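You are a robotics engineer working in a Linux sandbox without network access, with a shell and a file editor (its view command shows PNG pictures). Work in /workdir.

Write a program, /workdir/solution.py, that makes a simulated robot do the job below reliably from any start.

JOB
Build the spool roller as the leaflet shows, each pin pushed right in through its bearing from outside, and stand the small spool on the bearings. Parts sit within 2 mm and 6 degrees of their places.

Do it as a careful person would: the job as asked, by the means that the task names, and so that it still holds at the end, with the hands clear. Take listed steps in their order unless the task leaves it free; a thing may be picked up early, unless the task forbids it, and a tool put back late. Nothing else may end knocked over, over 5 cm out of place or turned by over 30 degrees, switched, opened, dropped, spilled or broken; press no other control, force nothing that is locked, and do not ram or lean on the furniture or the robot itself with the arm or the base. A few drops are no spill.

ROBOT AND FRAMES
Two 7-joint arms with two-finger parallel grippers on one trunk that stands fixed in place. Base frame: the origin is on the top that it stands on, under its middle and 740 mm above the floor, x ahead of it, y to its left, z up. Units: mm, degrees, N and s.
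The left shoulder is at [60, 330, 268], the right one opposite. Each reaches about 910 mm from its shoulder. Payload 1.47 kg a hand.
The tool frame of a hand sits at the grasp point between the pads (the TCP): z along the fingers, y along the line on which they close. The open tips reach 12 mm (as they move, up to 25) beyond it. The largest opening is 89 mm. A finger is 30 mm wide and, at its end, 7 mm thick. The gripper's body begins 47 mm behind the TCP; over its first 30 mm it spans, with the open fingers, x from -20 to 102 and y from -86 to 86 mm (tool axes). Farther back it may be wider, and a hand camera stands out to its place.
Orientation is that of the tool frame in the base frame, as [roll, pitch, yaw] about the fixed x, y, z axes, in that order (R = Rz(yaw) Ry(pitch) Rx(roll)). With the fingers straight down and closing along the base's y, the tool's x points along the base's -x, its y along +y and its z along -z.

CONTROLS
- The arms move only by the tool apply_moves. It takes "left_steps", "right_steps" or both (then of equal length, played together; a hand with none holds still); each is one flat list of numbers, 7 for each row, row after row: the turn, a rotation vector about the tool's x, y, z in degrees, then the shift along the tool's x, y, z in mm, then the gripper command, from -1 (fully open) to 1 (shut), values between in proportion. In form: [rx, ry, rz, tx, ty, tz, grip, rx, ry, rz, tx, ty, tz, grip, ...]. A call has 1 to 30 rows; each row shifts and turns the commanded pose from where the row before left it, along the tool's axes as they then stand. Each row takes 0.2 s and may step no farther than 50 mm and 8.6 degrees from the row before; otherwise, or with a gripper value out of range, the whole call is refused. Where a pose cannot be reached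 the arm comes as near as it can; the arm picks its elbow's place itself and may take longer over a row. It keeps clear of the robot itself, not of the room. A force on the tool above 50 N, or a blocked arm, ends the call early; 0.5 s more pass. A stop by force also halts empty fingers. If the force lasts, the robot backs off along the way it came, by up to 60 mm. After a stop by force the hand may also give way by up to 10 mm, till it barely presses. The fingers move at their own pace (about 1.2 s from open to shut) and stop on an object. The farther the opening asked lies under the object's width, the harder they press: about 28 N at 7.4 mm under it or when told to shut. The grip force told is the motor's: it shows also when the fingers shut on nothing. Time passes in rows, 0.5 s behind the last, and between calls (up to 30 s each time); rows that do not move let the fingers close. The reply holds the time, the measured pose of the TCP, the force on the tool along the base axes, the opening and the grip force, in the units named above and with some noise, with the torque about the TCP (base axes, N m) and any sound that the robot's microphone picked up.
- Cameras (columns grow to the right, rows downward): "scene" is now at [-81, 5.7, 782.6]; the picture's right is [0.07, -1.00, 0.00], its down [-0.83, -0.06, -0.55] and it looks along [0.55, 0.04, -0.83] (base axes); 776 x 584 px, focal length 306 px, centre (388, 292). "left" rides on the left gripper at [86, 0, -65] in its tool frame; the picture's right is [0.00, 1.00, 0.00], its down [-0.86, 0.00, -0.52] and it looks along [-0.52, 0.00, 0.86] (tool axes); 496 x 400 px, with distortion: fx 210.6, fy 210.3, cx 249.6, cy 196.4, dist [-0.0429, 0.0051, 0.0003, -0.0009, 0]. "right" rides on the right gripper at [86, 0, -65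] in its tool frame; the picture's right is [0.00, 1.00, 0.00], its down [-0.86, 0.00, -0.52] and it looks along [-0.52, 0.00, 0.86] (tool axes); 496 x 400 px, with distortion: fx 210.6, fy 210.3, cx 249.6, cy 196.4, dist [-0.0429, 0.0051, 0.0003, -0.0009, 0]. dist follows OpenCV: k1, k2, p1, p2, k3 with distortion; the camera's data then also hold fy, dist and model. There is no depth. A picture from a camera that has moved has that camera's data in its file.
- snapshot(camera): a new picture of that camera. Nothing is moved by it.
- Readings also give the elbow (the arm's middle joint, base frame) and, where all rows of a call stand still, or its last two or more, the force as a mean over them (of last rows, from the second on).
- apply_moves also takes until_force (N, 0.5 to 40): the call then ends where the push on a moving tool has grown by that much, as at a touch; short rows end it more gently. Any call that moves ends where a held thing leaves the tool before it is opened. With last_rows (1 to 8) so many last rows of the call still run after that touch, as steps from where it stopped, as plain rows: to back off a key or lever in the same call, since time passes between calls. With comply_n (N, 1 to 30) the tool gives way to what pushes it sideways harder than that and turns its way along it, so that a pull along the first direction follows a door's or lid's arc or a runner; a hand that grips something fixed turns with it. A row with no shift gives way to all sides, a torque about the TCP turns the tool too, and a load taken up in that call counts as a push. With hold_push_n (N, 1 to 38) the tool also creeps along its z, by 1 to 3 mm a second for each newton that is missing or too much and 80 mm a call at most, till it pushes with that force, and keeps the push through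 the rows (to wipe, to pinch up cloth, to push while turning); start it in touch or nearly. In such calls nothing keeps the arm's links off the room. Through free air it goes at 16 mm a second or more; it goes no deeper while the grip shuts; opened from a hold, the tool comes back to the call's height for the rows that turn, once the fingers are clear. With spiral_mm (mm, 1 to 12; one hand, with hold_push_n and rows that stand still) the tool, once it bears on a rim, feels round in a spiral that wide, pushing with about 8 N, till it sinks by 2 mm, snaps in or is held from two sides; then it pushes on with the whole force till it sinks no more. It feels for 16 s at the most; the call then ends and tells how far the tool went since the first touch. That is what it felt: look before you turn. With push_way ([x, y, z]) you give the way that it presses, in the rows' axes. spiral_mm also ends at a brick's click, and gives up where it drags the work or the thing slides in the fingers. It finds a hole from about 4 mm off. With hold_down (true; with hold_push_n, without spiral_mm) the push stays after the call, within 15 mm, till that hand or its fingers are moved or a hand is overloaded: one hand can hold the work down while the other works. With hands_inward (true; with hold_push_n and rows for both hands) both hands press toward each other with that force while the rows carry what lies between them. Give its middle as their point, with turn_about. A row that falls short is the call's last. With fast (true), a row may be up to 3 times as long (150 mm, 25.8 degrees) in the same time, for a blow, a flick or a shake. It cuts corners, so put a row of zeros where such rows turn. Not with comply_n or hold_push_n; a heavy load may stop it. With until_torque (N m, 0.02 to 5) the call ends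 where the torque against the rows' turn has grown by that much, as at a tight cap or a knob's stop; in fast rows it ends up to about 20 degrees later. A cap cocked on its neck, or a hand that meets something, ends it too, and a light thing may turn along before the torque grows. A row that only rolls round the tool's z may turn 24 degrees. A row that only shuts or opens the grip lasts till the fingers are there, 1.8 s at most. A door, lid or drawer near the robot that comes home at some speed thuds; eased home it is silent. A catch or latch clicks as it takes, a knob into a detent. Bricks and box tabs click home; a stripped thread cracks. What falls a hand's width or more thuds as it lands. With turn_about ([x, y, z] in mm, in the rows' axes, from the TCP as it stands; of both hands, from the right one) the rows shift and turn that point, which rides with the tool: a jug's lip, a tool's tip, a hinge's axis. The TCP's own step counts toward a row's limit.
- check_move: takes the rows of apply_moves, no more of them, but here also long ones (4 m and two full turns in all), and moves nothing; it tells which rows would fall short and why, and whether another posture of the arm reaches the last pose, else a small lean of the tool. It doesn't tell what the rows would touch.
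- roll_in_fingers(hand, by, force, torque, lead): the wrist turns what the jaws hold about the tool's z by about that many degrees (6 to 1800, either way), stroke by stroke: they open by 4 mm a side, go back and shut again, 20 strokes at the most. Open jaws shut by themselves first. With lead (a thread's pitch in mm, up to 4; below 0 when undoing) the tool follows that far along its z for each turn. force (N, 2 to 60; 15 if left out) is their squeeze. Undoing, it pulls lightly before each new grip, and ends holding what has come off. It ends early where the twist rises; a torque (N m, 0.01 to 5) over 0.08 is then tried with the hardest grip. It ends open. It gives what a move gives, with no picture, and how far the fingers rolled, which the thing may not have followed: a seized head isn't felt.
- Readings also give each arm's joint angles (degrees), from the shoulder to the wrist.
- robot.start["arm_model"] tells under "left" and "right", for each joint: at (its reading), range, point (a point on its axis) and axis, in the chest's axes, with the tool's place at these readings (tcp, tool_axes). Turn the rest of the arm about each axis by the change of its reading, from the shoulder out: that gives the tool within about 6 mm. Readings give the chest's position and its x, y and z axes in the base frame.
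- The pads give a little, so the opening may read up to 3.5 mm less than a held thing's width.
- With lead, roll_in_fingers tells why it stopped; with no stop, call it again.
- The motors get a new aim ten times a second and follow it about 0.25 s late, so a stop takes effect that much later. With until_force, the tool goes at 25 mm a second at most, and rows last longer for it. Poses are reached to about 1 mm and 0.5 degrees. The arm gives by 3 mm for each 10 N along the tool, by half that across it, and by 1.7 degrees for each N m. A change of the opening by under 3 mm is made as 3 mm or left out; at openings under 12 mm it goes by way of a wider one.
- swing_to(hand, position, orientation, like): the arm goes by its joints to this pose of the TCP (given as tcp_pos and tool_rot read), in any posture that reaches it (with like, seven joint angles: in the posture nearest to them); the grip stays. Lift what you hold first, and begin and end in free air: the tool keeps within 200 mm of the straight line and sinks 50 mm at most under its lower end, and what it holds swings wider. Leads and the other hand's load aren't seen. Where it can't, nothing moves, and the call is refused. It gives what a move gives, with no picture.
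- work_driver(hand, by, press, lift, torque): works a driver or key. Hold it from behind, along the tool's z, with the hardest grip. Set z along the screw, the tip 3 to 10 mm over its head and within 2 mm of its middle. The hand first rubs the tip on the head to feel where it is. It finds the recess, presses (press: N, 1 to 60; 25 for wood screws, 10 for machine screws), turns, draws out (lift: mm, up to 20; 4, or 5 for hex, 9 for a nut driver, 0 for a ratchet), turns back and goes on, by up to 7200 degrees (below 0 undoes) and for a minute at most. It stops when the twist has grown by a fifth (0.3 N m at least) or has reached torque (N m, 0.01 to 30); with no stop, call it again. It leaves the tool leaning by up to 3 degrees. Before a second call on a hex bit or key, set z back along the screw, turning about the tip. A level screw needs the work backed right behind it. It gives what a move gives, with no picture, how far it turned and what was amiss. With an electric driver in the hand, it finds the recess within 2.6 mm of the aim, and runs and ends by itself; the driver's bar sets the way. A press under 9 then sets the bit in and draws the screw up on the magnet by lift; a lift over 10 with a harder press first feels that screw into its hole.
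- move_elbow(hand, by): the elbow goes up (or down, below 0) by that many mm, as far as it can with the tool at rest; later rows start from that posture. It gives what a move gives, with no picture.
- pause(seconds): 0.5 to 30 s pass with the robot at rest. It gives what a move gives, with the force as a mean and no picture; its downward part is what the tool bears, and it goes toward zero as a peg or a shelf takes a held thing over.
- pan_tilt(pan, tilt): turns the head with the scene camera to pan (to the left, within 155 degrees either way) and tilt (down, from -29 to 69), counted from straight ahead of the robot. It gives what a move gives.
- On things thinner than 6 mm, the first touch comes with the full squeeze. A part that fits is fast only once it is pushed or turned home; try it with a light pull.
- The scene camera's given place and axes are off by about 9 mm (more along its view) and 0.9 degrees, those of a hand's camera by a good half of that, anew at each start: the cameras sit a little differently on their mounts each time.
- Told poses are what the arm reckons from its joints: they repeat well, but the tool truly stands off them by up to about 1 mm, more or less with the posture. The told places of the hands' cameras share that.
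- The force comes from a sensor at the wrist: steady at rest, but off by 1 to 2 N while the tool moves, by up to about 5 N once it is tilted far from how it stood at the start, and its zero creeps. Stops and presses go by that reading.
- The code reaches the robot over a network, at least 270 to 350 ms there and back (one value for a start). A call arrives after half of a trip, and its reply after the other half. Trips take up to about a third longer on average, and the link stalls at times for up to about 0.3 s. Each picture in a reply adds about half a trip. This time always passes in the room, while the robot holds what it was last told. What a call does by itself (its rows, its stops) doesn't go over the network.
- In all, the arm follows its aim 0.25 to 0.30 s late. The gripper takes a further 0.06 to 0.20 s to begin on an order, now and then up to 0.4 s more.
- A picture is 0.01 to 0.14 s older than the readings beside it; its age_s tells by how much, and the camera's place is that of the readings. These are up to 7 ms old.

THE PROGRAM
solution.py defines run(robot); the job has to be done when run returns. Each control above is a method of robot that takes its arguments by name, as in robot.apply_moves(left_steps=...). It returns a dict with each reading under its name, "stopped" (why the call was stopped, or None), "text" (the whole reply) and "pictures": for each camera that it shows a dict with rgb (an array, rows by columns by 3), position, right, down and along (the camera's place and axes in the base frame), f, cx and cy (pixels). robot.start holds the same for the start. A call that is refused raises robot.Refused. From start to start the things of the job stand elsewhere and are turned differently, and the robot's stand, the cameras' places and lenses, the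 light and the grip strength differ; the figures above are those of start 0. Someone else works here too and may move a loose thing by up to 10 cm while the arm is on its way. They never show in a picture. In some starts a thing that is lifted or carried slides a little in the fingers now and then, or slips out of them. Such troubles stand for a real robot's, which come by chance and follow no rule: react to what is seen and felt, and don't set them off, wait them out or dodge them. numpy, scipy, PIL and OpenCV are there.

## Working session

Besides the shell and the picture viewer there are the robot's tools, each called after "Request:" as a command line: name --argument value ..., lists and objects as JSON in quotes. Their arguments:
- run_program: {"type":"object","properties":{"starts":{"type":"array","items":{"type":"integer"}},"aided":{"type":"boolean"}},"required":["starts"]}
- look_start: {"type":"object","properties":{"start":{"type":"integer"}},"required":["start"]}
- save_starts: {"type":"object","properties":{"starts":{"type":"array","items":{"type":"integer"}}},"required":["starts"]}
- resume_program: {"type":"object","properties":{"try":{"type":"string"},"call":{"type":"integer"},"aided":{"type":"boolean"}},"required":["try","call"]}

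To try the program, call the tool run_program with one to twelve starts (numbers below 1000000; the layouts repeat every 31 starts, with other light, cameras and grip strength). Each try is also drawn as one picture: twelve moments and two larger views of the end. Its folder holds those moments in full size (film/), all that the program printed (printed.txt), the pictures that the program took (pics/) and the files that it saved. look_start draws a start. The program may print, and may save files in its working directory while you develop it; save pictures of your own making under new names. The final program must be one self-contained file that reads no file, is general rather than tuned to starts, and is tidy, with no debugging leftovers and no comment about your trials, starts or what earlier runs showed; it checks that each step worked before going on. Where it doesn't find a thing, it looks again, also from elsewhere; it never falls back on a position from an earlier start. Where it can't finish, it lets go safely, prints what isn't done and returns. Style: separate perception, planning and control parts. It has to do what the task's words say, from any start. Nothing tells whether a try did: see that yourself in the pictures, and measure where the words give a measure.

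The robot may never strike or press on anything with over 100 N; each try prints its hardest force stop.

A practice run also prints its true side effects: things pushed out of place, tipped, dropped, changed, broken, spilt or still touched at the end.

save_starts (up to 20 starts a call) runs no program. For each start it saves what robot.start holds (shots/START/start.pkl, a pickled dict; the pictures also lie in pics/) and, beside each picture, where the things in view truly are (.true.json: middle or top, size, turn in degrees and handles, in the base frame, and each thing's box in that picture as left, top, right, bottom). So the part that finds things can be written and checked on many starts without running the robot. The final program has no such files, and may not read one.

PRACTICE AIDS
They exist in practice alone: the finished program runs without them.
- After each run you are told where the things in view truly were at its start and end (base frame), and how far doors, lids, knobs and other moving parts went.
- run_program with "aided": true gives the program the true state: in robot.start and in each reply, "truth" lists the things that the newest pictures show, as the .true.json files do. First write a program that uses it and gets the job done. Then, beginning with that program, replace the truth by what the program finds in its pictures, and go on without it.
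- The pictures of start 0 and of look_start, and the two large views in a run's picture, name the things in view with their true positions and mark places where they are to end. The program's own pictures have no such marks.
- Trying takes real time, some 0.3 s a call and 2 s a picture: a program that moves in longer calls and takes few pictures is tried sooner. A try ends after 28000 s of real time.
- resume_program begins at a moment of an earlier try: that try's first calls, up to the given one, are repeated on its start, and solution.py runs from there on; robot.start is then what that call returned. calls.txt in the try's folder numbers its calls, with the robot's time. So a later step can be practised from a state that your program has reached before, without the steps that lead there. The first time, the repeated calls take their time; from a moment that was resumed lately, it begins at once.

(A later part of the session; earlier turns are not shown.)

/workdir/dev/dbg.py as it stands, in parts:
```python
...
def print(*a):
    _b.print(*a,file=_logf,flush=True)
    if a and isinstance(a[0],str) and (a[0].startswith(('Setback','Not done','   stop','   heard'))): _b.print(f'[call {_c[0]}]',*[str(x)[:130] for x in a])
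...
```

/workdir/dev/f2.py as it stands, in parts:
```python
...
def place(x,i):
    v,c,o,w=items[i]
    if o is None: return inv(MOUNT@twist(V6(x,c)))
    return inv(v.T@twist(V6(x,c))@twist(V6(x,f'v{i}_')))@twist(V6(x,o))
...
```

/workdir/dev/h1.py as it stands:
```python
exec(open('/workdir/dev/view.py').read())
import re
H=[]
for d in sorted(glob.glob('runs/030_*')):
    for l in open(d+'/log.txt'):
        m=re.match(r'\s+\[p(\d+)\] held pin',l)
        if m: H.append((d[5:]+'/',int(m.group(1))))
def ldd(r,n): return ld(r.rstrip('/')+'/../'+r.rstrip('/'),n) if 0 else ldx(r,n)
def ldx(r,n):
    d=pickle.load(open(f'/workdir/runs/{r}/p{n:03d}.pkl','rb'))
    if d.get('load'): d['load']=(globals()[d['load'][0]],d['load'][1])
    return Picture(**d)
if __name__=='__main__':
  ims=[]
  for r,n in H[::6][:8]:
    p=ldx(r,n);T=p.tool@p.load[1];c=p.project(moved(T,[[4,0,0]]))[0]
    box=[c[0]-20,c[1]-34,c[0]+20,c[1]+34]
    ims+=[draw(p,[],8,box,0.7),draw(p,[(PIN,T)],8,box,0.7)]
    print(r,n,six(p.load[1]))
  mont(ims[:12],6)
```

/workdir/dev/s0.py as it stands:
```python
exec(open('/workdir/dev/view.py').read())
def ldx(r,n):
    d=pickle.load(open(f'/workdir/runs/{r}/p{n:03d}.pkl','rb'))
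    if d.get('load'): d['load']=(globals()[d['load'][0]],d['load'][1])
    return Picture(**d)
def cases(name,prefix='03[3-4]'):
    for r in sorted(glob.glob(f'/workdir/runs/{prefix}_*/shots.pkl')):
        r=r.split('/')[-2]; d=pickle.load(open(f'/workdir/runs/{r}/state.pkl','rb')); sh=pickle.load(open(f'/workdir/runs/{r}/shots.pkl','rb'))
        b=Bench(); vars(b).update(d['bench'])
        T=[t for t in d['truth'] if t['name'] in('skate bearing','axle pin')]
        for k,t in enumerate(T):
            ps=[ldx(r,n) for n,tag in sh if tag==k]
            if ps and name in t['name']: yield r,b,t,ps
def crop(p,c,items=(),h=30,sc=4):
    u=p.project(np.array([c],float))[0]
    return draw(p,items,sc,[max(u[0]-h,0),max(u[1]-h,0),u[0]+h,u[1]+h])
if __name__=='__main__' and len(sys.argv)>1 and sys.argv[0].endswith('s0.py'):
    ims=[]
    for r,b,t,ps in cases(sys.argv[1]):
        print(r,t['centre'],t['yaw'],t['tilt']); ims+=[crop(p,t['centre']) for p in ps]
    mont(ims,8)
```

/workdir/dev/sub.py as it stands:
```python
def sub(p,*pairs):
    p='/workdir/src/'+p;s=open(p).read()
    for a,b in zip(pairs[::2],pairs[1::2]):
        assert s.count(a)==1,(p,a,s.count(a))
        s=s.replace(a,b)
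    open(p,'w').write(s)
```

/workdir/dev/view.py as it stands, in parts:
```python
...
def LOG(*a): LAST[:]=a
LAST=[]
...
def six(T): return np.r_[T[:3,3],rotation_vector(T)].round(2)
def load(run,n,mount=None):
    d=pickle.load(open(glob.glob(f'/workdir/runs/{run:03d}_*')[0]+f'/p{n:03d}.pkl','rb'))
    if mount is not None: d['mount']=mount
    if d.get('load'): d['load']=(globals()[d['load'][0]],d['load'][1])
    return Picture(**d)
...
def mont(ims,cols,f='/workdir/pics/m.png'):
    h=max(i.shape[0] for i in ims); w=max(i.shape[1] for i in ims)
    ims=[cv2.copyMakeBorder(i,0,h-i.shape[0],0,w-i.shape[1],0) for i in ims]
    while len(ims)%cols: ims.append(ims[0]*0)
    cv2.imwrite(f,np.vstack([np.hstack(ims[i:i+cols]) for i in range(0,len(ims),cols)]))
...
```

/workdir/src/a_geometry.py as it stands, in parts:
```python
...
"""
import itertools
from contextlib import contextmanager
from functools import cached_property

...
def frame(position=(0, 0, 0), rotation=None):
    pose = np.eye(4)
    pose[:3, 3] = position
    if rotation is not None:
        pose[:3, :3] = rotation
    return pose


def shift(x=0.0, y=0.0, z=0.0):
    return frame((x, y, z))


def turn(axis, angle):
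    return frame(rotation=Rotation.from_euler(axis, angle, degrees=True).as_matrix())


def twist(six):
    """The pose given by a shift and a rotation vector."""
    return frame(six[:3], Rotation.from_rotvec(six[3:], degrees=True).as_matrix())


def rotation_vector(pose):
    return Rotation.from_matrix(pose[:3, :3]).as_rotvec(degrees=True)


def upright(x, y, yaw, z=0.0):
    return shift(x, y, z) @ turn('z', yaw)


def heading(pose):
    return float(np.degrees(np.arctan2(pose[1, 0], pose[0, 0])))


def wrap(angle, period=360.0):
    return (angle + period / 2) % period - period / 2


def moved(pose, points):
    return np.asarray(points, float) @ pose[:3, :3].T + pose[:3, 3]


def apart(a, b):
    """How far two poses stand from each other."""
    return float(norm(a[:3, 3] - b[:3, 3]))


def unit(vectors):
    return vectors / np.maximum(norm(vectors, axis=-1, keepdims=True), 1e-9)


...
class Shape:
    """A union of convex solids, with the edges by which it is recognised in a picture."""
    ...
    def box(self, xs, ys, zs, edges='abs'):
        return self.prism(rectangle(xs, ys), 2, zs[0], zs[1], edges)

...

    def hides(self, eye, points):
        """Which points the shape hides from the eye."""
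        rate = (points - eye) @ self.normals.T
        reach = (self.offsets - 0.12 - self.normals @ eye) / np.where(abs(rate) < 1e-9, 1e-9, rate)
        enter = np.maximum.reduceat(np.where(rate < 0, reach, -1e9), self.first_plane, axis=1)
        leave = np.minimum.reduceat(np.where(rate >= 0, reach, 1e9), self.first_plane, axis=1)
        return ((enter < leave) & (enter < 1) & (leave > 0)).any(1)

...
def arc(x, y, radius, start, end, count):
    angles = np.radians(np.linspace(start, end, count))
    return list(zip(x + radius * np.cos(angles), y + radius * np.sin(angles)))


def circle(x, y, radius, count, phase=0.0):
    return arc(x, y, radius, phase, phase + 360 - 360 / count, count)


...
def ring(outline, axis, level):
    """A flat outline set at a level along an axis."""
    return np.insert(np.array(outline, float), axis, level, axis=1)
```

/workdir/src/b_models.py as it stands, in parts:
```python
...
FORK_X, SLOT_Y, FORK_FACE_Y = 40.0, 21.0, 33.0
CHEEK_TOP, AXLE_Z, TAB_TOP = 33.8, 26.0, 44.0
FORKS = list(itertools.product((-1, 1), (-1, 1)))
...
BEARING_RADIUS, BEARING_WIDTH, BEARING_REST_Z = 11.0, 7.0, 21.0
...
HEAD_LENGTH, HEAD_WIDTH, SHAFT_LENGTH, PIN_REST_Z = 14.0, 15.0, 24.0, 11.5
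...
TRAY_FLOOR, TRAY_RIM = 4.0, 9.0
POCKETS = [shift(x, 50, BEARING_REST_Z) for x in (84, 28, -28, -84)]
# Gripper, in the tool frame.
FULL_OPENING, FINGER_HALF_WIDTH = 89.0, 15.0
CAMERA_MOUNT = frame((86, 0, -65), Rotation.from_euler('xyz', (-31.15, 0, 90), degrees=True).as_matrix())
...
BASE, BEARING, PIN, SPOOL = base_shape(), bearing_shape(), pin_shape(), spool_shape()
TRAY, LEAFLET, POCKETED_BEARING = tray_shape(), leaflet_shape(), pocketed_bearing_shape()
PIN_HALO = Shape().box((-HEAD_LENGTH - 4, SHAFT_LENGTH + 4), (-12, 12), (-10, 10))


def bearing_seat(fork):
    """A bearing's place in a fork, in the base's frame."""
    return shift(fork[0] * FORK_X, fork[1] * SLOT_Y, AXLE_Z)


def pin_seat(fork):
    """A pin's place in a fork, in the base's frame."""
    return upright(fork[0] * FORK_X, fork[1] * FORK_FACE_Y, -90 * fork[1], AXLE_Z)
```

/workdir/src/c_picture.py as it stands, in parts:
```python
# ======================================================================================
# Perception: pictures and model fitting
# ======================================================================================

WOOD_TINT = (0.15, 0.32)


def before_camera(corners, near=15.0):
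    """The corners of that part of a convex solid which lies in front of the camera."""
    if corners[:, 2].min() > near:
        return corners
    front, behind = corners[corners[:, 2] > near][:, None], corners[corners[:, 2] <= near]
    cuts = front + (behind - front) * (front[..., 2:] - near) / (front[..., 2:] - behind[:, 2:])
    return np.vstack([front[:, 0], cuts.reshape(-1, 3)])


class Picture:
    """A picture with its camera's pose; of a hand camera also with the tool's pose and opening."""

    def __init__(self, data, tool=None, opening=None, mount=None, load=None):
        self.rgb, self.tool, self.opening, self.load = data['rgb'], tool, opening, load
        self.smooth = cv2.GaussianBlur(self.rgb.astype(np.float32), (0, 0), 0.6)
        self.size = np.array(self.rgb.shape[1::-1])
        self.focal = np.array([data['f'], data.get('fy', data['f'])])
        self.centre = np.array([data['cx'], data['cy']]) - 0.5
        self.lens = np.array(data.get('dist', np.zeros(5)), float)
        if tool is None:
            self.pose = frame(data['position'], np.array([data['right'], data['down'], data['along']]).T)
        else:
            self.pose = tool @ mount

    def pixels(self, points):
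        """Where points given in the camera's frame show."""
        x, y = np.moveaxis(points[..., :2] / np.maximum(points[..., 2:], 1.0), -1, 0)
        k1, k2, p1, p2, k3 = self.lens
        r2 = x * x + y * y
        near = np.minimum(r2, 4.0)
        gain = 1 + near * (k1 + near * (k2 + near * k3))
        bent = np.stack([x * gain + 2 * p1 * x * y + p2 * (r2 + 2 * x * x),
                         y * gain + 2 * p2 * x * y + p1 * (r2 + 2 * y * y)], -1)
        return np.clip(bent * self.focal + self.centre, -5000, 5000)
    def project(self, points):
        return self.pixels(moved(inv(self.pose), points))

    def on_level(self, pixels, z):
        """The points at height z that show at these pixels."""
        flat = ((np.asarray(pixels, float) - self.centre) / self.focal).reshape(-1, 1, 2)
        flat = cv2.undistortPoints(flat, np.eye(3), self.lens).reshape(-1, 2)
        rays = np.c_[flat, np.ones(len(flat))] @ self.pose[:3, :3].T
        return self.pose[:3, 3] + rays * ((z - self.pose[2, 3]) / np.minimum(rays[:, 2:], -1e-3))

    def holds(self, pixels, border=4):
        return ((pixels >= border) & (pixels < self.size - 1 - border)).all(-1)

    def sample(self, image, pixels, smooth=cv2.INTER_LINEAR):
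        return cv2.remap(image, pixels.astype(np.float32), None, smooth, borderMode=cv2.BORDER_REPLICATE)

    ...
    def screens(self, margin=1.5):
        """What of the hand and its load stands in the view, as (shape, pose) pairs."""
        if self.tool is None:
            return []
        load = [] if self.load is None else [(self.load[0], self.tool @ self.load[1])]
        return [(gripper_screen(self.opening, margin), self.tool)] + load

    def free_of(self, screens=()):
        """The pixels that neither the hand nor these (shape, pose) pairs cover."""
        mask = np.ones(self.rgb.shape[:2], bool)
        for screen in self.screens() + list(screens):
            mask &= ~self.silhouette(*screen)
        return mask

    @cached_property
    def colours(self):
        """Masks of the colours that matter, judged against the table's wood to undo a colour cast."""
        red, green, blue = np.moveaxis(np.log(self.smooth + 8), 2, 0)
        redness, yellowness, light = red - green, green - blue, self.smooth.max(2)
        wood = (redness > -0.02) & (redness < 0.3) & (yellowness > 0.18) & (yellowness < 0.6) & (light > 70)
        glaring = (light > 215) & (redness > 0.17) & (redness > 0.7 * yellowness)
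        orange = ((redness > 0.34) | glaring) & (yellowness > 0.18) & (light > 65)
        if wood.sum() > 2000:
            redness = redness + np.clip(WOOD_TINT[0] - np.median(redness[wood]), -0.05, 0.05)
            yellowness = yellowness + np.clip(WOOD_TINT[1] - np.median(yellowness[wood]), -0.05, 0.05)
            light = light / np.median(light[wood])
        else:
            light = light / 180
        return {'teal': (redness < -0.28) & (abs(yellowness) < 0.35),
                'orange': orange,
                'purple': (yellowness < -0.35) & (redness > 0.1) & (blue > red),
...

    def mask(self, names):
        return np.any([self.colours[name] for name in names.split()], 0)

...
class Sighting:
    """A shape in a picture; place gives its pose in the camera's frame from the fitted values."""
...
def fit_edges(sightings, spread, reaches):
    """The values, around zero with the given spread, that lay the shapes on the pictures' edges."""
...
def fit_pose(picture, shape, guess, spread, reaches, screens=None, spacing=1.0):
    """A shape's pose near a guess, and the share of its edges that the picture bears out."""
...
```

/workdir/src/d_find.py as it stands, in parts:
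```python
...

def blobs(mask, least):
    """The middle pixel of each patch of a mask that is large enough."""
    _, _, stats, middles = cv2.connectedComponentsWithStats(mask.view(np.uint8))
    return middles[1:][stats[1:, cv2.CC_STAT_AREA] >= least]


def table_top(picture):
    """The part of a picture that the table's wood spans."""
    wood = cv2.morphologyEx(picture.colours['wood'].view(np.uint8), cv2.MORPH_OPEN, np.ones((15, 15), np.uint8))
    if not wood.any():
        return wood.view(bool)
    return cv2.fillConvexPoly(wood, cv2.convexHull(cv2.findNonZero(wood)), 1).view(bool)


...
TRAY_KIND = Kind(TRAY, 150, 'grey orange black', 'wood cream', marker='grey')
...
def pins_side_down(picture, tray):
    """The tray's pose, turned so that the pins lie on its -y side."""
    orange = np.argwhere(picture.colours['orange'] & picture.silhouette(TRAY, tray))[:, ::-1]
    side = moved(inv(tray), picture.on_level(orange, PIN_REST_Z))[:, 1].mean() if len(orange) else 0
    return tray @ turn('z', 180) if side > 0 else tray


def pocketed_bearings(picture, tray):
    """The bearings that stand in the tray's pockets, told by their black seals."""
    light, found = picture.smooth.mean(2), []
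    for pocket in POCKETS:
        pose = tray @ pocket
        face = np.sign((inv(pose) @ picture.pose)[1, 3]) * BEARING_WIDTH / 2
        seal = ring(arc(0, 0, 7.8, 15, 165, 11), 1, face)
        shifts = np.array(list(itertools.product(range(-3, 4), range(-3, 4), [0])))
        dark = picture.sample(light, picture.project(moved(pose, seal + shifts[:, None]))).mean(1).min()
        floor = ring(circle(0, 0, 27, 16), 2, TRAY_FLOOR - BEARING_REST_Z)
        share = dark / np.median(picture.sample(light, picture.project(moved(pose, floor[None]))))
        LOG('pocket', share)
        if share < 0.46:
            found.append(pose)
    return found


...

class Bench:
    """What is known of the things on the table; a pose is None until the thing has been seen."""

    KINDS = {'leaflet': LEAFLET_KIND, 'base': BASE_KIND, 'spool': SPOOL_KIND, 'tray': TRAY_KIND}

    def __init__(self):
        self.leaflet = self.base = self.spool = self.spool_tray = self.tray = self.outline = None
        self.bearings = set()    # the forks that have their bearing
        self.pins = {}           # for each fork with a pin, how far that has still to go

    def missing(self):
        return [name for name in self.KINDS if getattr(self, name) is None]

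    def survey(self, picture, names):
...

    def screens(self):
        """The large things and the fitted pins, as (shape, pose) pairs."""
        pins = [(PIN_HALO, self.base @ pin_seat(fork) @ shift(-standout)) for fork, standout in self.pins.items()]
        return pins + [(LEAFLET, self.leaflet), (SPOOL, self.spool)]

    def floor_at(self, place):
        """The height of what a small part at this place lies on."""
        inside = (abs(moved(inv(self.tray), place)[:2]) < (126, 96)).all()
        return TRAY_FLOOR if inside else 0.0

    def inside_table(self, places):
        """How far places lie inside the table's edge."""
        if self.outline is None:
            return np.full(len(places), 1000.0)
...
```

View /workdir/pics/m.png

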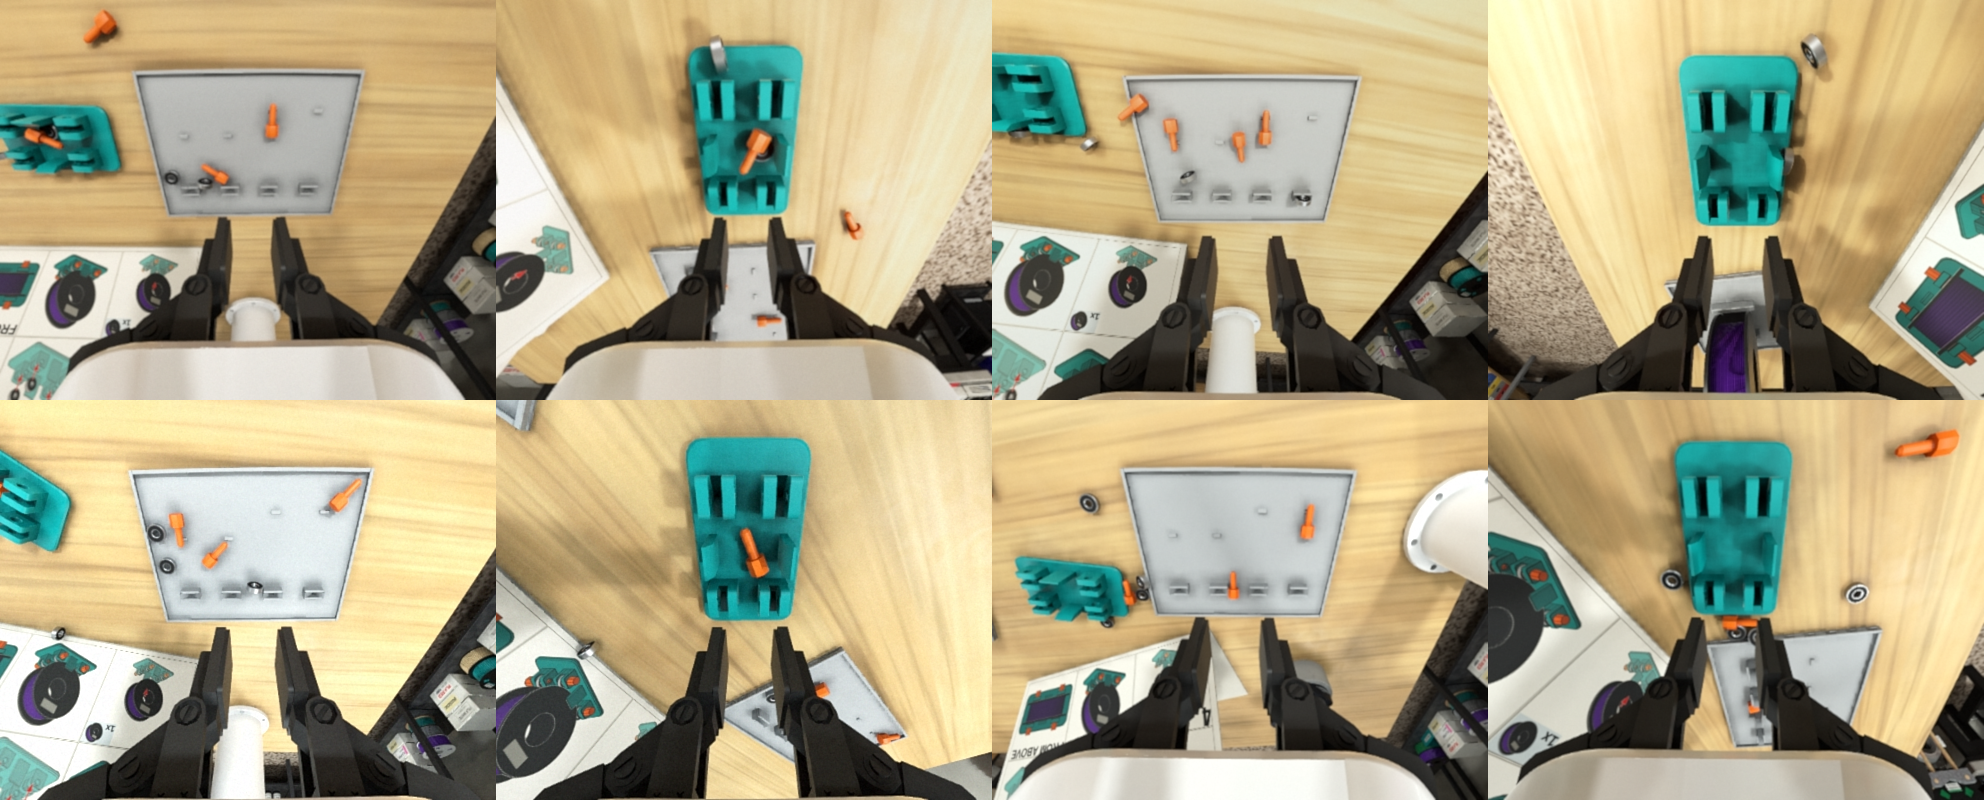

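```bash
cd /workdir && cp -r src bak/src_034 && cat > dev/e1.py <<'E'
exec(open('/workdir/dev/sub.py').read())
sub('b_models.py',
"CHEEK_TOP, AXLE_Z, TAB_TOP = 33.8, 26.0, 44.0", "PLATE_TOP, AXLE_Z, CHEEK_TOP, TAB_TOP = 9.0, 26.0, 33.8, 44.0",
"POCKETS = [shift(x, 50, BEARING_REST_Z) for x in (84, 28, -28, -84)]\n",
"POCKETS = [shift(x, 50, BEARING_REST_Z) for x in (84, 28, -28, -84)]\nRESTS = [upright(x, -40, 90 * np.sign(x), PIN_REST_Z) for x in (84, 28, -28, -84)]\n",
"PIN_HALO = Shape().box((-HEAD_LENGTH - 4, SHAFT_LENGTH + 4), (-12, 12), (-10, 10))\n", "")
sub('a_geometry.py',
'''    def hides(self, eye, points):''','''    def wire(self, count):
        """Points along all edges."""
        return np.linspace(self.edges[:, 0], self.edges[:, 1], count).reshape(-1, 3)

    def lowest(self, pose):
        return float(moved(pose, np.vstack(self.corners))[:, 2].min())

    def hides(self, eye, points):''')
sub('c_picture.py',
'''    def mask(self, names):''','''    @cached_property
    def brightness(self):
        return np.log(cv2.GaussianBlur(self.rgb.max(2).astype(np.float32), (0, 0), 0.4) + 15)

    @cached_property
    def orangeness(self):
        return cv2.GaussianBlur(self.colours['orange'].astype(np.float32), (0, 0), 0.8)

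    def mask(self, names):''')
s=open('/workdir/src/d_find.py').read()
a=s.index('def pocketed_bearings('); b=s.index('class Bench:')
new='''# ======================================================================================
# Perception: the bearings and the pins
# ======================================================================================

def bearing_likeness(picture, centres, axes):
    """How much a black seal between two steel rings shows on the near face of each supposed bearing."""
    sight = unit(picture.pose[:3, 3] - centres)
    facing, across = (sight * axes).sum(1, keepdims=True), unit(np.cross(axes, sight))
    faces = centres + axes * np.sign(facing) * BEARING_WIDTH / 2
    spokes = np.array(circle(0, 0, 1, 12)) @ np.stack([across, np.cross(axes, across)], 1)
    inner, seal, outer = (picture.sample(picture.brightness, picture.project(faces[:, None] + radius * spokes))
                          for radius in (5.0, 7.8, 10.6))
    contrast = np.clip(inner - seal, -0.3, 0.6) + np.clip(outer - seal, -0.3, 0.6)
    return contrast.mean(1) / 1.2 * np.minimum(2.5 * abs(facing[:, 0]), 1)


def pin_likeness(picture, centres, axes):
    """How well orange fills the outline of each supposed pin, and ends there."""
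    sight = unit(picture.pose[:3, 3] - centres)
    facing, across = abs((sight * axes).sum(1))[:, None, None], unit(np.cross(axes, sight))[:, None]
    onward = np.cross(sight[:, None], across)
    stations = np.array([(along, side * radius) for side in (-1, 1) for along, radius in
                         ((-12, 7.7), (-7, 7.7), (-2, 7.7), (8, 3.8), (14, 3.8), (20, 3.8))])[:, :, None]
    ends = np.array(2 * [(-HEAD_LENGTH, -7.7), (SHAFT_LENGTH, 1)])[:, :, None]

    def orange(gap):
        flanks = stations[:, 0] * axes[:, None] + (stations[:, 1] + gap * np.sign(stations[:, 1])) * across
        tips = ends[:, 0] * axes[:, None] + (ends[:, 1] * facing + gap * np.sign(ends[:, 1])) * onward
        points = centres[:, None] + np.concatenate([flanks, tips], 1)
        return picture.sample(picture.orangeness, picture.project(points)).mean(1)

    return orange(-1.7) - orange(1.7)


def seal_marks(picture):
    """Narrow dark lines."""
    return cv2.morphologyEx(picture.brightness, cv2.MORPH_BLACKHAT, np.ones((7, 7))) * ~picture.colours['teal']


class SmallPart:
    """How a pin or a bearing is told in any attitude.

    Its state is x, y, z and the azimuth and elevation of its axis; axis turns the x axis onto that one."""

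    def __init__(self, name, shape, likeness, marks, axis):
        self.name, self.shape, self.likeness, self.marks, self.axis = name, shape, likeness, marks, axis

    def pose(self, state):
        x, y, z, azimuth, elevation = state
        return upright(x, y, azimuth, z) @ turn('y', -elevation) @ self.axis

    def rate(self, pictures, states, shunned):
        azimuth, elevation = np.radians(states[:, 3:].T)
        axes = np.c_[np.cos(elevation) * np.cos(azimuth), np.cos(elevation) * np.sin(azimuth), np.sin(elevation)]
        scores = np.mean([self.likeness(picture, states[:, :3], axes) for picture in pictures], 0)
        for pose in shunned:
            scores[norm(states[:, :3] - pose[:3, 3], axis=1) < 7] = 0
        return scores

    def search(self, pictures, middle, spread, count, shunned=()):
        """The likeliest state around a given one, away from some poses; and how like the part it looks."""
        random, spread = np.random.default_rng(0), np.array(spread, float)
        states = middle + spread * random.uniform(-1, 1, (count, 5))
        for scale in 1, 0.7, 0.5, 0.3, 0.2, 0.1:
            scores = self.rate(pictures, states, shunned)
            best = states[np.argsort(-scores)[:round(2 + 50 * scale)]]
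            steps = scale * np.minimum(spread, (2.5, 2.5, 3, 20, 20)) * random.normal(size=(15, len(best), 5))
            states = np.vstack([best, *np.clip(best + steps, middle - 1.3 * spread, middle + 1.3 * spread)])
        x, y, z, azimuth, elevation = best[0]
        if abs(elevation) > 90:
            azimuth, elevation = azimuth + 180, wrap(180 - elevation)
        return np.array([x, y, z, azimuth, elevation]), float(scores.max())

    def refine(self, pictures, state, spread, screens=()):
        """The state nearby that lays the part's edges on those of the pictures, and the share that fits."""
        sightings = [Sighting(picture, self.shape, lambda v, view=inv(picture.pose): view @ self.pose(state + v),
                              picture.screens() + list(screens), 0.7) for picture in pictures]
        return state + fit_edges(sightings, spread, (3, 2, 1.5)), np.mean([s.support for s in sightings])

    def suspects(self, picture, free, shunned):
        """Places in a wide picture where such a part may lie, the likeliest first."""
        marks = cv2.GaussianBlur(self.marks(picture) * free, (0, 0), 4)
        peaks = np.argwhere((marks == cv2.dilate(marks, np.ones((15, 15)))) & (marks > 0.12))[:, ::-1]
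        places = picture.on_level(peaks, 13) if len(peaks) else np.zeros((0, 3))
        found = [self.search([picture], np.r_[place, 0, 0], (10, 10, 8, 180, 90), 3000, shunned) for place in places
                 if norm(place - picture.pose[:3, 3]) < 330 and all(apart(frame(place), p) > 11 for p in shunned)]
        LOG('suspects', np.array([[*state, likeness] for state, likeness in found]))
        return [state[:3] for state, likeness in sorted(found, key=lambda fit: -fit[1]) if likeness > 0.25]

    def measure(self, pictures, place, bench):
        """The state of the stray part near a place, from pictures taken round it; or None."""
        rough, likeness = self.search(pictures, np.r_[place[:2], 21, 0, 0], (14, 14, 15, 180, 90), 30000,
                                      bench.placed(self))
        state, support = self.refine(pictures, rough, (1.5, 1.5, 1.5, 4, 4), [(BASE, bench.base)])
        LOG('stray', likeness, support, rough, state)
        if likeness < 0.45 or support < 0.45:
            return None
        state[4] = next((level for level, within in ((0, 4), (90, 10), (-90, 10)) if abs(state[4] - level) < within),
                        state[4])
        gap = self.shape.lowest(self.pose(state)) - bench.floor_at(state[:3])
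        state[2] -= gap if gap < 1.5 else 0
        return state


BEARINGS = SmallPart('bearing', BEARING, bearing_likeness, seal_marks, turn('z', -90))
PINS = SmallPart('pin', PIN, pin_likeness, lambda picture: picture.orangeness, np.eye(4))


def pocketed_bearing(picture, pose):
    """The pose of a pocket's bearing where its black seal shows; or None."""
    light, face = picture.smooth.mean(2), np.sign((inv(pose) @ picture.pose)[1, 3]) * BEARING_WIDTH / 2
    seal = ring(arc(0, 0, 7.8, 15, 165, 11), 1, face)
    shifts = np.array(list(itertools.product(range(-3, 4), range(-3, 4), [0])))
    dark = picture.sample(light, picture.project(moved(pose, seal + shifts[:, None]))).mean(1).min()
    floor = ring(circle(0, 0, 27, 16), 2, TRAY_FLOOR - BEARING_REST_Z)
    share = dark / np.median(picture.sample(light, picture.project(moved(pose, floor[None]))))
    LOG('pocket', share)
    return pose if share < 0.46 else None


def measure_pocketed_bearing(picture, rough):
    """A bearing's exact pose across its pocket, seen along the row; or None."""
    fits = [fit_pose(picture, POCKETED_BEARING, rough @ shift(y=y), (1, 2, 0, 0, 0, 1), (3, 2, 1.5), spacing=0.7)
            for y in np.arange(-4.5, 5, 1.5)]
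    pose, support = max(fits, key=lambda fit: fit[1])
    LOG('bearing', support, inv(rough) @ pose)
    return rough @ shift(y=(inv(rough) @ pose)[1, 3]) if support > 0.5 else None


def racked_pin(picture, rough):
    """The pose of the pin that lies on its rest; or None."""
    state, likeness = PINS.search([picture], np.r_[rough[:3, 3], heading(rough), 0], (5, 5, 0, 6, 0), 500)
    state, support = PINS.refine([picture], state, (2, 2, 0, 3, 0))
    LOG('racked pin', likeness, support, inv(rough) @ PINS.pose(state))
    return PINS.pose(state) if likeness > 0.6 and support > 0.5 else None


def measure_held_pin(picture, held):
    """The pin's pose in the tool frame, told by where its two ends show; None where it doesn't show."""
    pose = picture.tool @ held
    head, tip = picture.project(moved(pose, [(-HEAD_LENGTH, 0, 0), (SHAFT_LENGTH, 0, 0)]))
    way, steps = unit(tip - head), np.arange(-30, norm(tip - head) + 20, 0.25)
    lines = head + steps[:, None] * way + np.array([-1.5, 0, 1.5])[:, None, None] * way[::-1] * (1, -1)
    profile = picture.sample(picture.smooth, lines).mean(0)
    orange = np.log((profile[:, 0] + 8) / (profile[:, 1] + 8)) > 0.36
    slope = norm(np.roll(profile, 2, 0) - np.roll(profile, -2, 0), axis=1)
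    middle, ends = np.searchsorted(steps, norm(tip - head) / 2), []
    for side in (-1, 1):
        run = int(np.argmin(orange[middle::side]))
        near_end = np.clip(middle + side * np.arange(run - 24, run + 8), 0, len(steps) - 1)
        ends.append(steps[near_end[slope[near_end].argmax()]])
    slides = np.array([shift(z=z) for z in np.arange(-10, 10, 0.25)])[:, None] @ [
        turn('y', pitch) for pitch in np.arange(-25, 25, 0.5)]
    slides = slides.reshape(-1, 4, 4)
    tried = pose @ slides
    spans = (picture.project(np.vstack(PIN.corners) @ tried[:, :3, :3].swapaxes(1, 2) + tried[:, None, :3, 3])
             - head) @ way
    misfit = norm(np.c_[spans.min(1), spans.max(1)] - ends, axis=1)
    slide = slides[misfit.argmin()]
    LOG('held pin', misfit.min(), slide, moved(slide, (SHAFT_LENGTH, 0, 0))[2])
    if not orange[middle] or misfit.min() > 2:
        return None
    slid = abs(moved(slide, (SHAFT_LENGTH, 0, 0))[2]) > 2.2 or norm(rotation_vector(slide)) > 4
    return held @ slide if slid else held


def has_bearing(picture, base, fork):
    """Whether a steel rim shows in a fork's slot, with nothing lying across the cheeks."""
    def share(names, points):
        pixels = picture.project(moved(base @ bearing_seat(fork), points[None]))
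        return picture.sample(picture.mask(names).astype(np.float32), pixels).mean()

    rim = np.vstack([ring(arc(0, 0, BEARING_RADIUS, 60, 120, 9), 1, y) for y in (-1.5, 0, 1.5)])
    cheeks = [ring([(x, y) for x in range(-8, 9, 2)], 2, CHEEK_TOP - AXLE_Z) for y in (-8.5, 8.5)]
    LOG('teal in slot', fork, share('teal black', rim), min(share('teal', top) for top in cheeks))
    return share('teal black', rim) < 0.5 < min(share('teal', top) for top in cheeks)


def pin_standout(picture, base, fork):
    """How far a fork's pin has still to go, or None where there is no pin."""
    seat, orange = base @ pin_seat(fork), picture.colours['orange'].astype(np.float32)
    along = np.arange(0, 45, 0.25)
    lines = np.array([[(-x, y, HEAD_WIDTH / 2) for x in along] for y in (-2, 0, 2)])
    shown = picture.sample(orange, picture.project(moved(seat, lines))).mean(0) > 0.5
    if shown.sum() < 4 * 8:
        return None
    rough = seat @ shift(HEAD_LENGTH - along[shown].max())
    pose, support = fit_pose(picture, PIN, rough, (1, 0.3, 0.3, 8, 1, 1), (2, 1.5, 1.5),
                             picture.screens() + [(BASE, base)], 0.7)
    LOG('standout', fork, along[shown].max() - HEAD_LENGTH, support, inv(seat) @ pose)
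    return float(-(inv(seat) @ pose)[0, 3]) if support > 0.42 else None


# ======================================================================================
# Perception: what is known of the bench
# ======================================================================================

'''
s=s[:a]+new+s[b:]
a=s.index('def blobs('); b=s.index('def table_top(')
s=s[:a]+s[b:]
open('/workdir/src/d_find.py','w').write(s)
sub('d_find.py',
'''        self.pins = {}           # for each fork with a pin, how far that has still to go
''','''        self.pins = {}           # for each fork with a pin, how far that has still to go
        self.stock = {BEARINGS: {}, PINS: {}}    # the poses of the parts on the tray, by their place in the row
        self.misses = Counter()  # how often a part could not be taken from its place on the tray
        self.lost_at = None      # where a part last left the fingers
''',
'''    def screens(self):
        """The large things and the fitted pins, as (shape, pose) pairs."""
        pins = [(PIN_HALO, self.base @ pin_seat(fork) @ shift(-standout)) for fork, standout in self.pins.items()]
        return pins + [(LEAFLET, self.leaflet), (SPOOL, self.spool)]

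    def floor_at(self, place):
        """The height of what a small part at this place lies on."""
        inside = (abs(moved(inv(self.tray), place)[:2]) < (126, 96)).all()
        return TRAY_FLOOR if inside else 0.0
''','''    def see_stock(self, picture):
        """Reads off which parts are in their places on the tray; one that was missed twice counts as a stray."""
        for part, places, found in (BEARINGS, POCKETS, pocketed_bearing), (PINS, RESTS, racked_pin):
            poses = {k: found(picture, self.tray @ place) for k, place in enumerate(places) if self.misses[part, k] < 2}
            self.stock[part] = {k: pose for k, pose in poses.items() if pose is not None}

    def placed(self, part):
        """The poses of those bearings or pins that are in the roller or in their places on the tray."""
        seats = ([bearing_seat(fork) for fork in self.bearings] if part is BEARINGS else
                 [pin_seat(fork) @ shift(-standout) for fork, standout in self.pins.items()])
        return [self.base @ seat for seat in seats] + list(self.stock[part].values())

    def suspects(self, part, picture):
        """The places on the table where a wide picture may show a stray part."""
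        free = picture.free_of([(LEAFLET, self.leaflet), (SPOOL, self.spool)])
        return [place for place in part.suspects(picture, free, self.placed(part))
                if self.inside_table(place[None])[0] > -25]

    def floors(self):
        """The flat things that a small part may lie on, as pose, half length, half width and top."""
        flats = ((self.base, 75, 43, PLATE_TOP), (self.tray, 130, 100, TRAY_FLOOR),
                 (self.spool_tray, 100, 80, TRAY_FLOOR), (np.eye(4), 2000, 2000, 0.0))
        return [flat for flat in flats if flat[0] is not None]

    def floor_at(self, place):
        return next(top for pose, *half, top in self.floors() if (abs(moved(inv(pose), place)[:2]) < half).all())
''')
sub('a_geometry.py','import itertools\n','import itertools\nfrom collections import Counter, namedtuple\n')
E
python dev/e1.py && cat > dev/w2.py <<'E'
exec(open('/workdir/dev/s0.py').read())
import re,time
# racked pins, held pins, forks over run 030
R=[];HB=[]
for d in sorted(glob.glob('runs/030_*')):
    r=d[5:]; L=open(d+'/log.txt').read()
    ns=sorted({int(n) for n in re.findall(r'\[p(\d+)\] TRAY_KIND',L)})
    for n in ns[::2]:
        p=ldx(r,n); m=re.findall(r'\[p%d\] TRAY_KIND \S+ \S+ \[(.*)\]'%n,L)[-1]; v=np.array(m.split(),float)
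        T=twist(v); T=upright(*T[:2,3],heading(T))
        T=pins_side_down(p,T) if 1 else T
        row=[]
        for rest in RESTS:
            q=racked_pin(p,T@rest); R.append([LAST[1],LAST[2],*six(LAST[3])[[0,1,5]],q is not None]); row.append(int(q is not None))
        print(r,n,row,end='; ')
    print()
R=np.array(R); ok=R[:,5]>0
print(np.percentile(R[ok],[0,2,50,98,100],axis=0)); print(np.percentile(R[~ok],[50,90,100],axis=0))
E
python dev/w2.py
```

```text
030_start1 5 [1, 1, 1, 1]; 030_start1 15 [1, 1, 1, 1]; 030_start1 26 [1, 1, 1, 1]; 030_start1 36 [0, 0, 1, 1]; 
030_start10 6 [1, 1, 1, 1]; 030_start10 16 [1, 1, 1, 1]; 030_start10 27 [1, 1, 1, 1]; 030_start10 35 [0, 0, 1, 1]; 030_start10 45 [0, 0, 1, 0]; 
030_start12 6 [1, 1, 1, 1]; 030_start12 14 [1, 1, 1, 1]; 030_start12 24 [1, 1, 1, 1]; 030_start12 35 [0, 1, 1, 1]; 030_start12 46 [0, 0, 1, 0]; 
030_start13 7 [1, 1, 1, 1]; 030_start13 17 [1, 1, 1, 1]; 030_start13 27 [1, 1, 1, 1]; 030_start13 37 [0, 0, 1, 1]; 030_start13 45 [0, 0, 1, 0]; 
030_start14 4 [1, 1, 1, 1]; 030_start14 14 [1, 1, 1, 1]; 030_start14 23 [1, 1, 1, 1]; 030_start14 33 [1, 0, 1, 1]; 030_start14 43 [0, 0, 1, 0]; 
030_start2 8 [1, 1, 1, 1]; 030_start2 19 [1, 1, 1, 1]; 030_start2 29 [1, 1, 1, 1]; 030_start2 41 [1, 1, 0, 0]; 
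030_start4 6 [1, 1, 1, 1]; 030_start4 14 [1, 1, 1, 1]; 030_start4 22 [1, 1, 1, 1]; 030_start4 26 [1, 1, 1, 1]; 030_start4 30 [1, 1, 1, 1]; 

030_start6 9 [1, 1, 1, 1]; 030_start6 19 [1, 1, 1, 1]; 030_start6 31 [1, 1, 1, 1]; 030_start6 42 [0, 0, 1, 1]; 
030_start7 6 [1, 1, 1, 1]; 030_start7 16 [1, 1, 1, 1]; 030_start7 26 [1, 1, 1, 1]; 030_start7 36 [1, 0, 1, 0]; 
030_start8 7 [1, 1, 1, 1]; 030_start8 17 [1, 1, 1, 1]; 030_start8 27 [1, 1, 1, 1]; 030_start8 37 [0, 1, 1, 0]; 
030_start9 6 [1, 1, 1, 1]; 030_start9 17 [1, 1, 1, 1]; 030_start9 28 [1, 1, 1, 1]; 030_start9 38 [0, 0, 1, 1]; 030_start9 46 [0, 0, 0, 0]; 
[[ 0.78  0.66 -2.79 -2.2  -1.32  1.  ]
 [ 0.8   0.69 -1.54 -0.49 -1.12  1.  ]
 [ 0.87  0.84 -0.12 -0.09 -0.42  1.  ]
 [ 0.91  0.94  0.98  0.37  0.18  1.  ]
 [ 0.92  0.95  2.83  1.63  0.8   1.  ]]
[[ 0.    0.11 -3.42  0.96 -5.06  0.  ]
 [ 0.    0.17  1.61  3.26 -3.87  0.  ]
 [ 0.17  0.4   3.95  3.54  0.82  0.  ]]
```

```bash
cd /workdir && cat > dev/w3.py <<'E'
exec(open('/workdir/dev/s0.py').read())
import re,time
for r in ('033_start5','033_start17','033_start23','033_start29'):
    d=pickle.load(open(f'/workdir/runs/{r}/state.pkl','rb')); sh=pickle.load(open(f'/workdir/runs/{r}/shots.pkl','rb'))
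    b=Bench(); vars(b).update(d['bench']); b.see_stock(ldx(r,sh[0][0]))
    print(r,{k.name:list(v) for k,v in b.stock.items()})
    for n,tag in sh[:2]:
        p=ldx(r,n)
        for part in (BEARINGS,PINS):
            T=np.array([t['centre'] for t in d['truth'] if part.name in t['name']])
            t0=time.time(); S=b.suspects(part,p); A=LAST[1]
            vis=[k for k,t in enumerate(T) if p.holds(p.project(t[None]),8)[0] and p.free_of()[tuple(p.project(t[None])[0,::-1].astype(int))] and norm(t-p.pose[:3,3])<330]
            print('  ',tag,part.name,'visible',vis,'%.1fs'%(time.time()-t0),[(int(norm(T-a[:3],axis=1).argmin()) if norm((T-a[:3])[:,:2],axis=1).min()<15 else 'X',round(a[5],2)) for a in A])
E
python dev/w3.py | sed 's/np.float64//g'; cat > dev/w4.py <<'E'
__name__='x'
exec(open('/workdir/dev/h1.py').read())
out=[]
for r,n in H:
    p=ldx(r,n); q=measure_held_pin(p,p.load[1]); out.append([LAST[1],*six(LAST[2])[[2,4]],LAST[3],q is not None and q is not p.load[1]])
    if q is None or q is not p.load[1]: print(r,n,q is None,np.round(out[-1],2))
out=np.array(out); print(np.percentile(out[out[:,4]==0],[0,5,50,95,100],axis=0))
E
python dev/w4.py
```

```text
033_start5 {'bearing': [], 'pin': [2]}
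   tray bearing visible [1, 2] 0.2s [('X', (0.32)), ('X', (0.21)), ('X', (0.21)), ('X', (0.33)), ('X', (0.33)), ('X', (0.32)), (1, (0.71)), (2, (0.43)), ('X', (0.18)), ('X', (0.13)), ('X', (0.13))]
   tray pin visible [1, 2, 3] 0.0s [(3, (0.9)), (2, (0.8))]
   base bearing visible [0, 3] 0.1s [(3, (0.47)), ('X', (0.28)), ('X', (0.14)), ('X', (0.14)), ('X', (0.13)), ('X', (0.34))]
   base pin visible [0, 3] 0.0s [(0, (0.87)), (3, (0.81))]
033_start17 {'bearing': [3], 'pin': [0, 2]}
   tray bearing visible [0, 1, 2] 0.3s [('X', (0.15)), ('X', (0.13)), ('X', (0.15)), ('X', (0.14)), ('X', (0.27)), ('X', (0.32)), ('X', (0.32)), ('X', (0.19)), ('X', (0.22)), ('X', (0.18)), (1, (0.3)), (2, (0.29)), ('X', (0.15)), ('X', (0.15)), ('X', (0.16))]
   tray pin visible [0, 1, 2, 3] 0.0s [(0, (0.91)), (2, (0.86))]
   base bearing visible [1, 3] 0.2s [(1, (0.43)), (1, (0.43)), (1, (0.43)), (3, (0.38)), ('X', (0.25)), ('X', (0.19)), ('X', (0.22)), ('X', (0.16)), ('X', (0.11))]
   base pin visible [] 0.0s []
033_start23 {'bearing': [], 'pin': [0]}
   tray bearing visible [1, 2, 3] 0.3s [('X', (0.13)), ('X', (0.18)), ('X', (0.23)), ('X', (0.16)), ('X', (0.41)), ('X', (0.32)), ('X', (0.24)), ('X', (0.16)), ('X', (0.17)), (2, (0.95)), ('X', (0.18)), ('X', (0.17)), (3, (0.92)), (1, (0.74)), ('X', (0.17)), ('X', (0.28)), ('X', (0.17)), ('X', (0.15)), ('X', (0.22)), ('X', (0.15))]
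   tray pin visible [0, 2, 3] 0.0s [(0, (0.81)), (2, (0.88))]
   base bearing visible [0] 0.1s [(0, (0.49)), ('X', (0.22))]
   base pin visible [1] 0.0s [(1, (0.67)), (1, (0.94))]
033_start29 {'bearing': [], 'pin': [3]}
   tray bearing visible [0, 3] 0.2s [('X', (0.18)), ('X', (0.18)), ('X', (0.14)), ('X', (0.11)), ('X', (0.34)), ('X', (0.26)), (0, (0.9)), (3, (0.37)), ('X', (0.16)), ('X', (0.2)), ('X', (0.13)), ('X', (0.16))]
   tray pin visible [0, 1] 0.0s [(1, (0.82))]
   base bearing visible [0, 1, 2] 0.2s [('X', (0.42)), (2, (1.0)), (0, (0.98)), ('X', (0.47)), ('X', (0.37)), ('X', (0.16)), ('X', (0.19)), (1, (0.65)), ('X', (0.27)), ('X', (0.18)), ('X', (0.2))]
   base pin visible [2, 3] 0.0s [(3, (0.97)), (2, (0.9))]
030_start9/ 49 False [ 0.01 -0.75  9.   -4.5   1.  ]
030_start9/ 50 False [ 0.01 -0.75  9.   -4.5   1.  ]
030_start9/ 51 False [ 0.13 -0.5   8.   -3.84  1.  ]
030_start9/ 52 False [ 0.06 -0.5   7.5  -3.63  1.  ]
030_start9/ 53 False [ 0.06 -0.5   7.5  -3.63  1.  ]
030_start9/ 56 False [ 0.15 -4.   11.5  -8.78  1.  ]
030_start9/ 57 False [ 0.15 -4.   11.5  -8.78  1.  ]
030_start9/ 58 False [ 0.15 -4.   11.5  -8.78  1.  ]
030_start9/ 59 False [ 0.15 -4.   11.5  -8.78  1.  ]
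030_start9/ 60 False [ 0.15 -4.   11.5  -8.78  1.  ]
030_start9/ 63 False [  0.1   -7.    14.   -12.81   1.  ]
030_start9/ 64 False [  0.15  -7.25  15.5  -13.66   1.  ]
030_start9/ 65 False [  0.15  -7.25  15.5  -13.66   1.  ]
030_start9/ 66 False [  0.15  -7.25  15.5  -13.66   1.  ]
030_start9/ 67 False [  0.15  -7.25  15.5  -13.66   1.  ]
030_start9/ 70 False [  0.18  -7.75  16.5  -14.57   1.  ]
030_start9/ 71 False [  0.15  -7.25  15.5  -13.66   1.  ]
030_start9/ 72 False [  0.18  -7.75  16.5  -14.57   1.  ]
030_start9/ 73 False [  0.08  -6.75  12.5  -11.94   1.  ]
030_start9/ 74 False [  0.17  -6.75  13.   -12.15   1.  ]
030_start9/ 77 False [  0.1   -7.    14.   -12.81   1.  ]
030_start9/ 78 False [  0.17  -7.25  14.   -13.06   1.  ]
030_start9/ 79 False [  0.15  -7.25  15.5  -13.66   1.  ]
030_start9/ 80 False [  0.15  -7.25  15.5  -13.66   1.  ]
030_start9/ 81 False [  0.15  -7.25  15.5  -13.66   1.  ]
[[ 0.03 -0.25 -1.5  -1.92  0.  ]
 [ 0.03 -0.22  0.   -1.02  0.  ]
 [ 0.12  0.75  1.    0.33  0.  ]
 [ 0.19  1.25  2.45  0.97  0.  ]
 [ 0.21  2.5   4.    1.66  0.  ]]
```

```bash
cd /workdir && cat > dev/w5.py <<'E'
exec(open('/workdir/dev/s0.py').read())
ims=[]
for r in ('033_start5','033_start17','033_start23','033_start29'):
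    d=pickle.load(open(f'/workdir/runs/{r}/state.pkl','rb')); sh=pickle.load(open(f'/workdir/runs/{r}/shots.pkl','rb'))
    b=Bench(); vars(b).update(d['bench']); b.see_stock(ldx(r,sh[0][0]))
    for n,tag in sh[:2]:
        p=ldx(r,n); S=b.suspects(BEARINGS,p); A=LAST[1]
        for a in A:
            if a[5]>0.25 and b.inside_table(a[None])[0]>-25:
                im=crop(p,a[:3],h=16,sc=5); im=cv2.resize(im,(160,160)); cv2.putText(im,'%.2f'%a[5],(2,14),0,.5,(0,0,255),1); ims.append(im)
mont(ims,10)
E
python dev/w5.py
```

```text
(no output)
```

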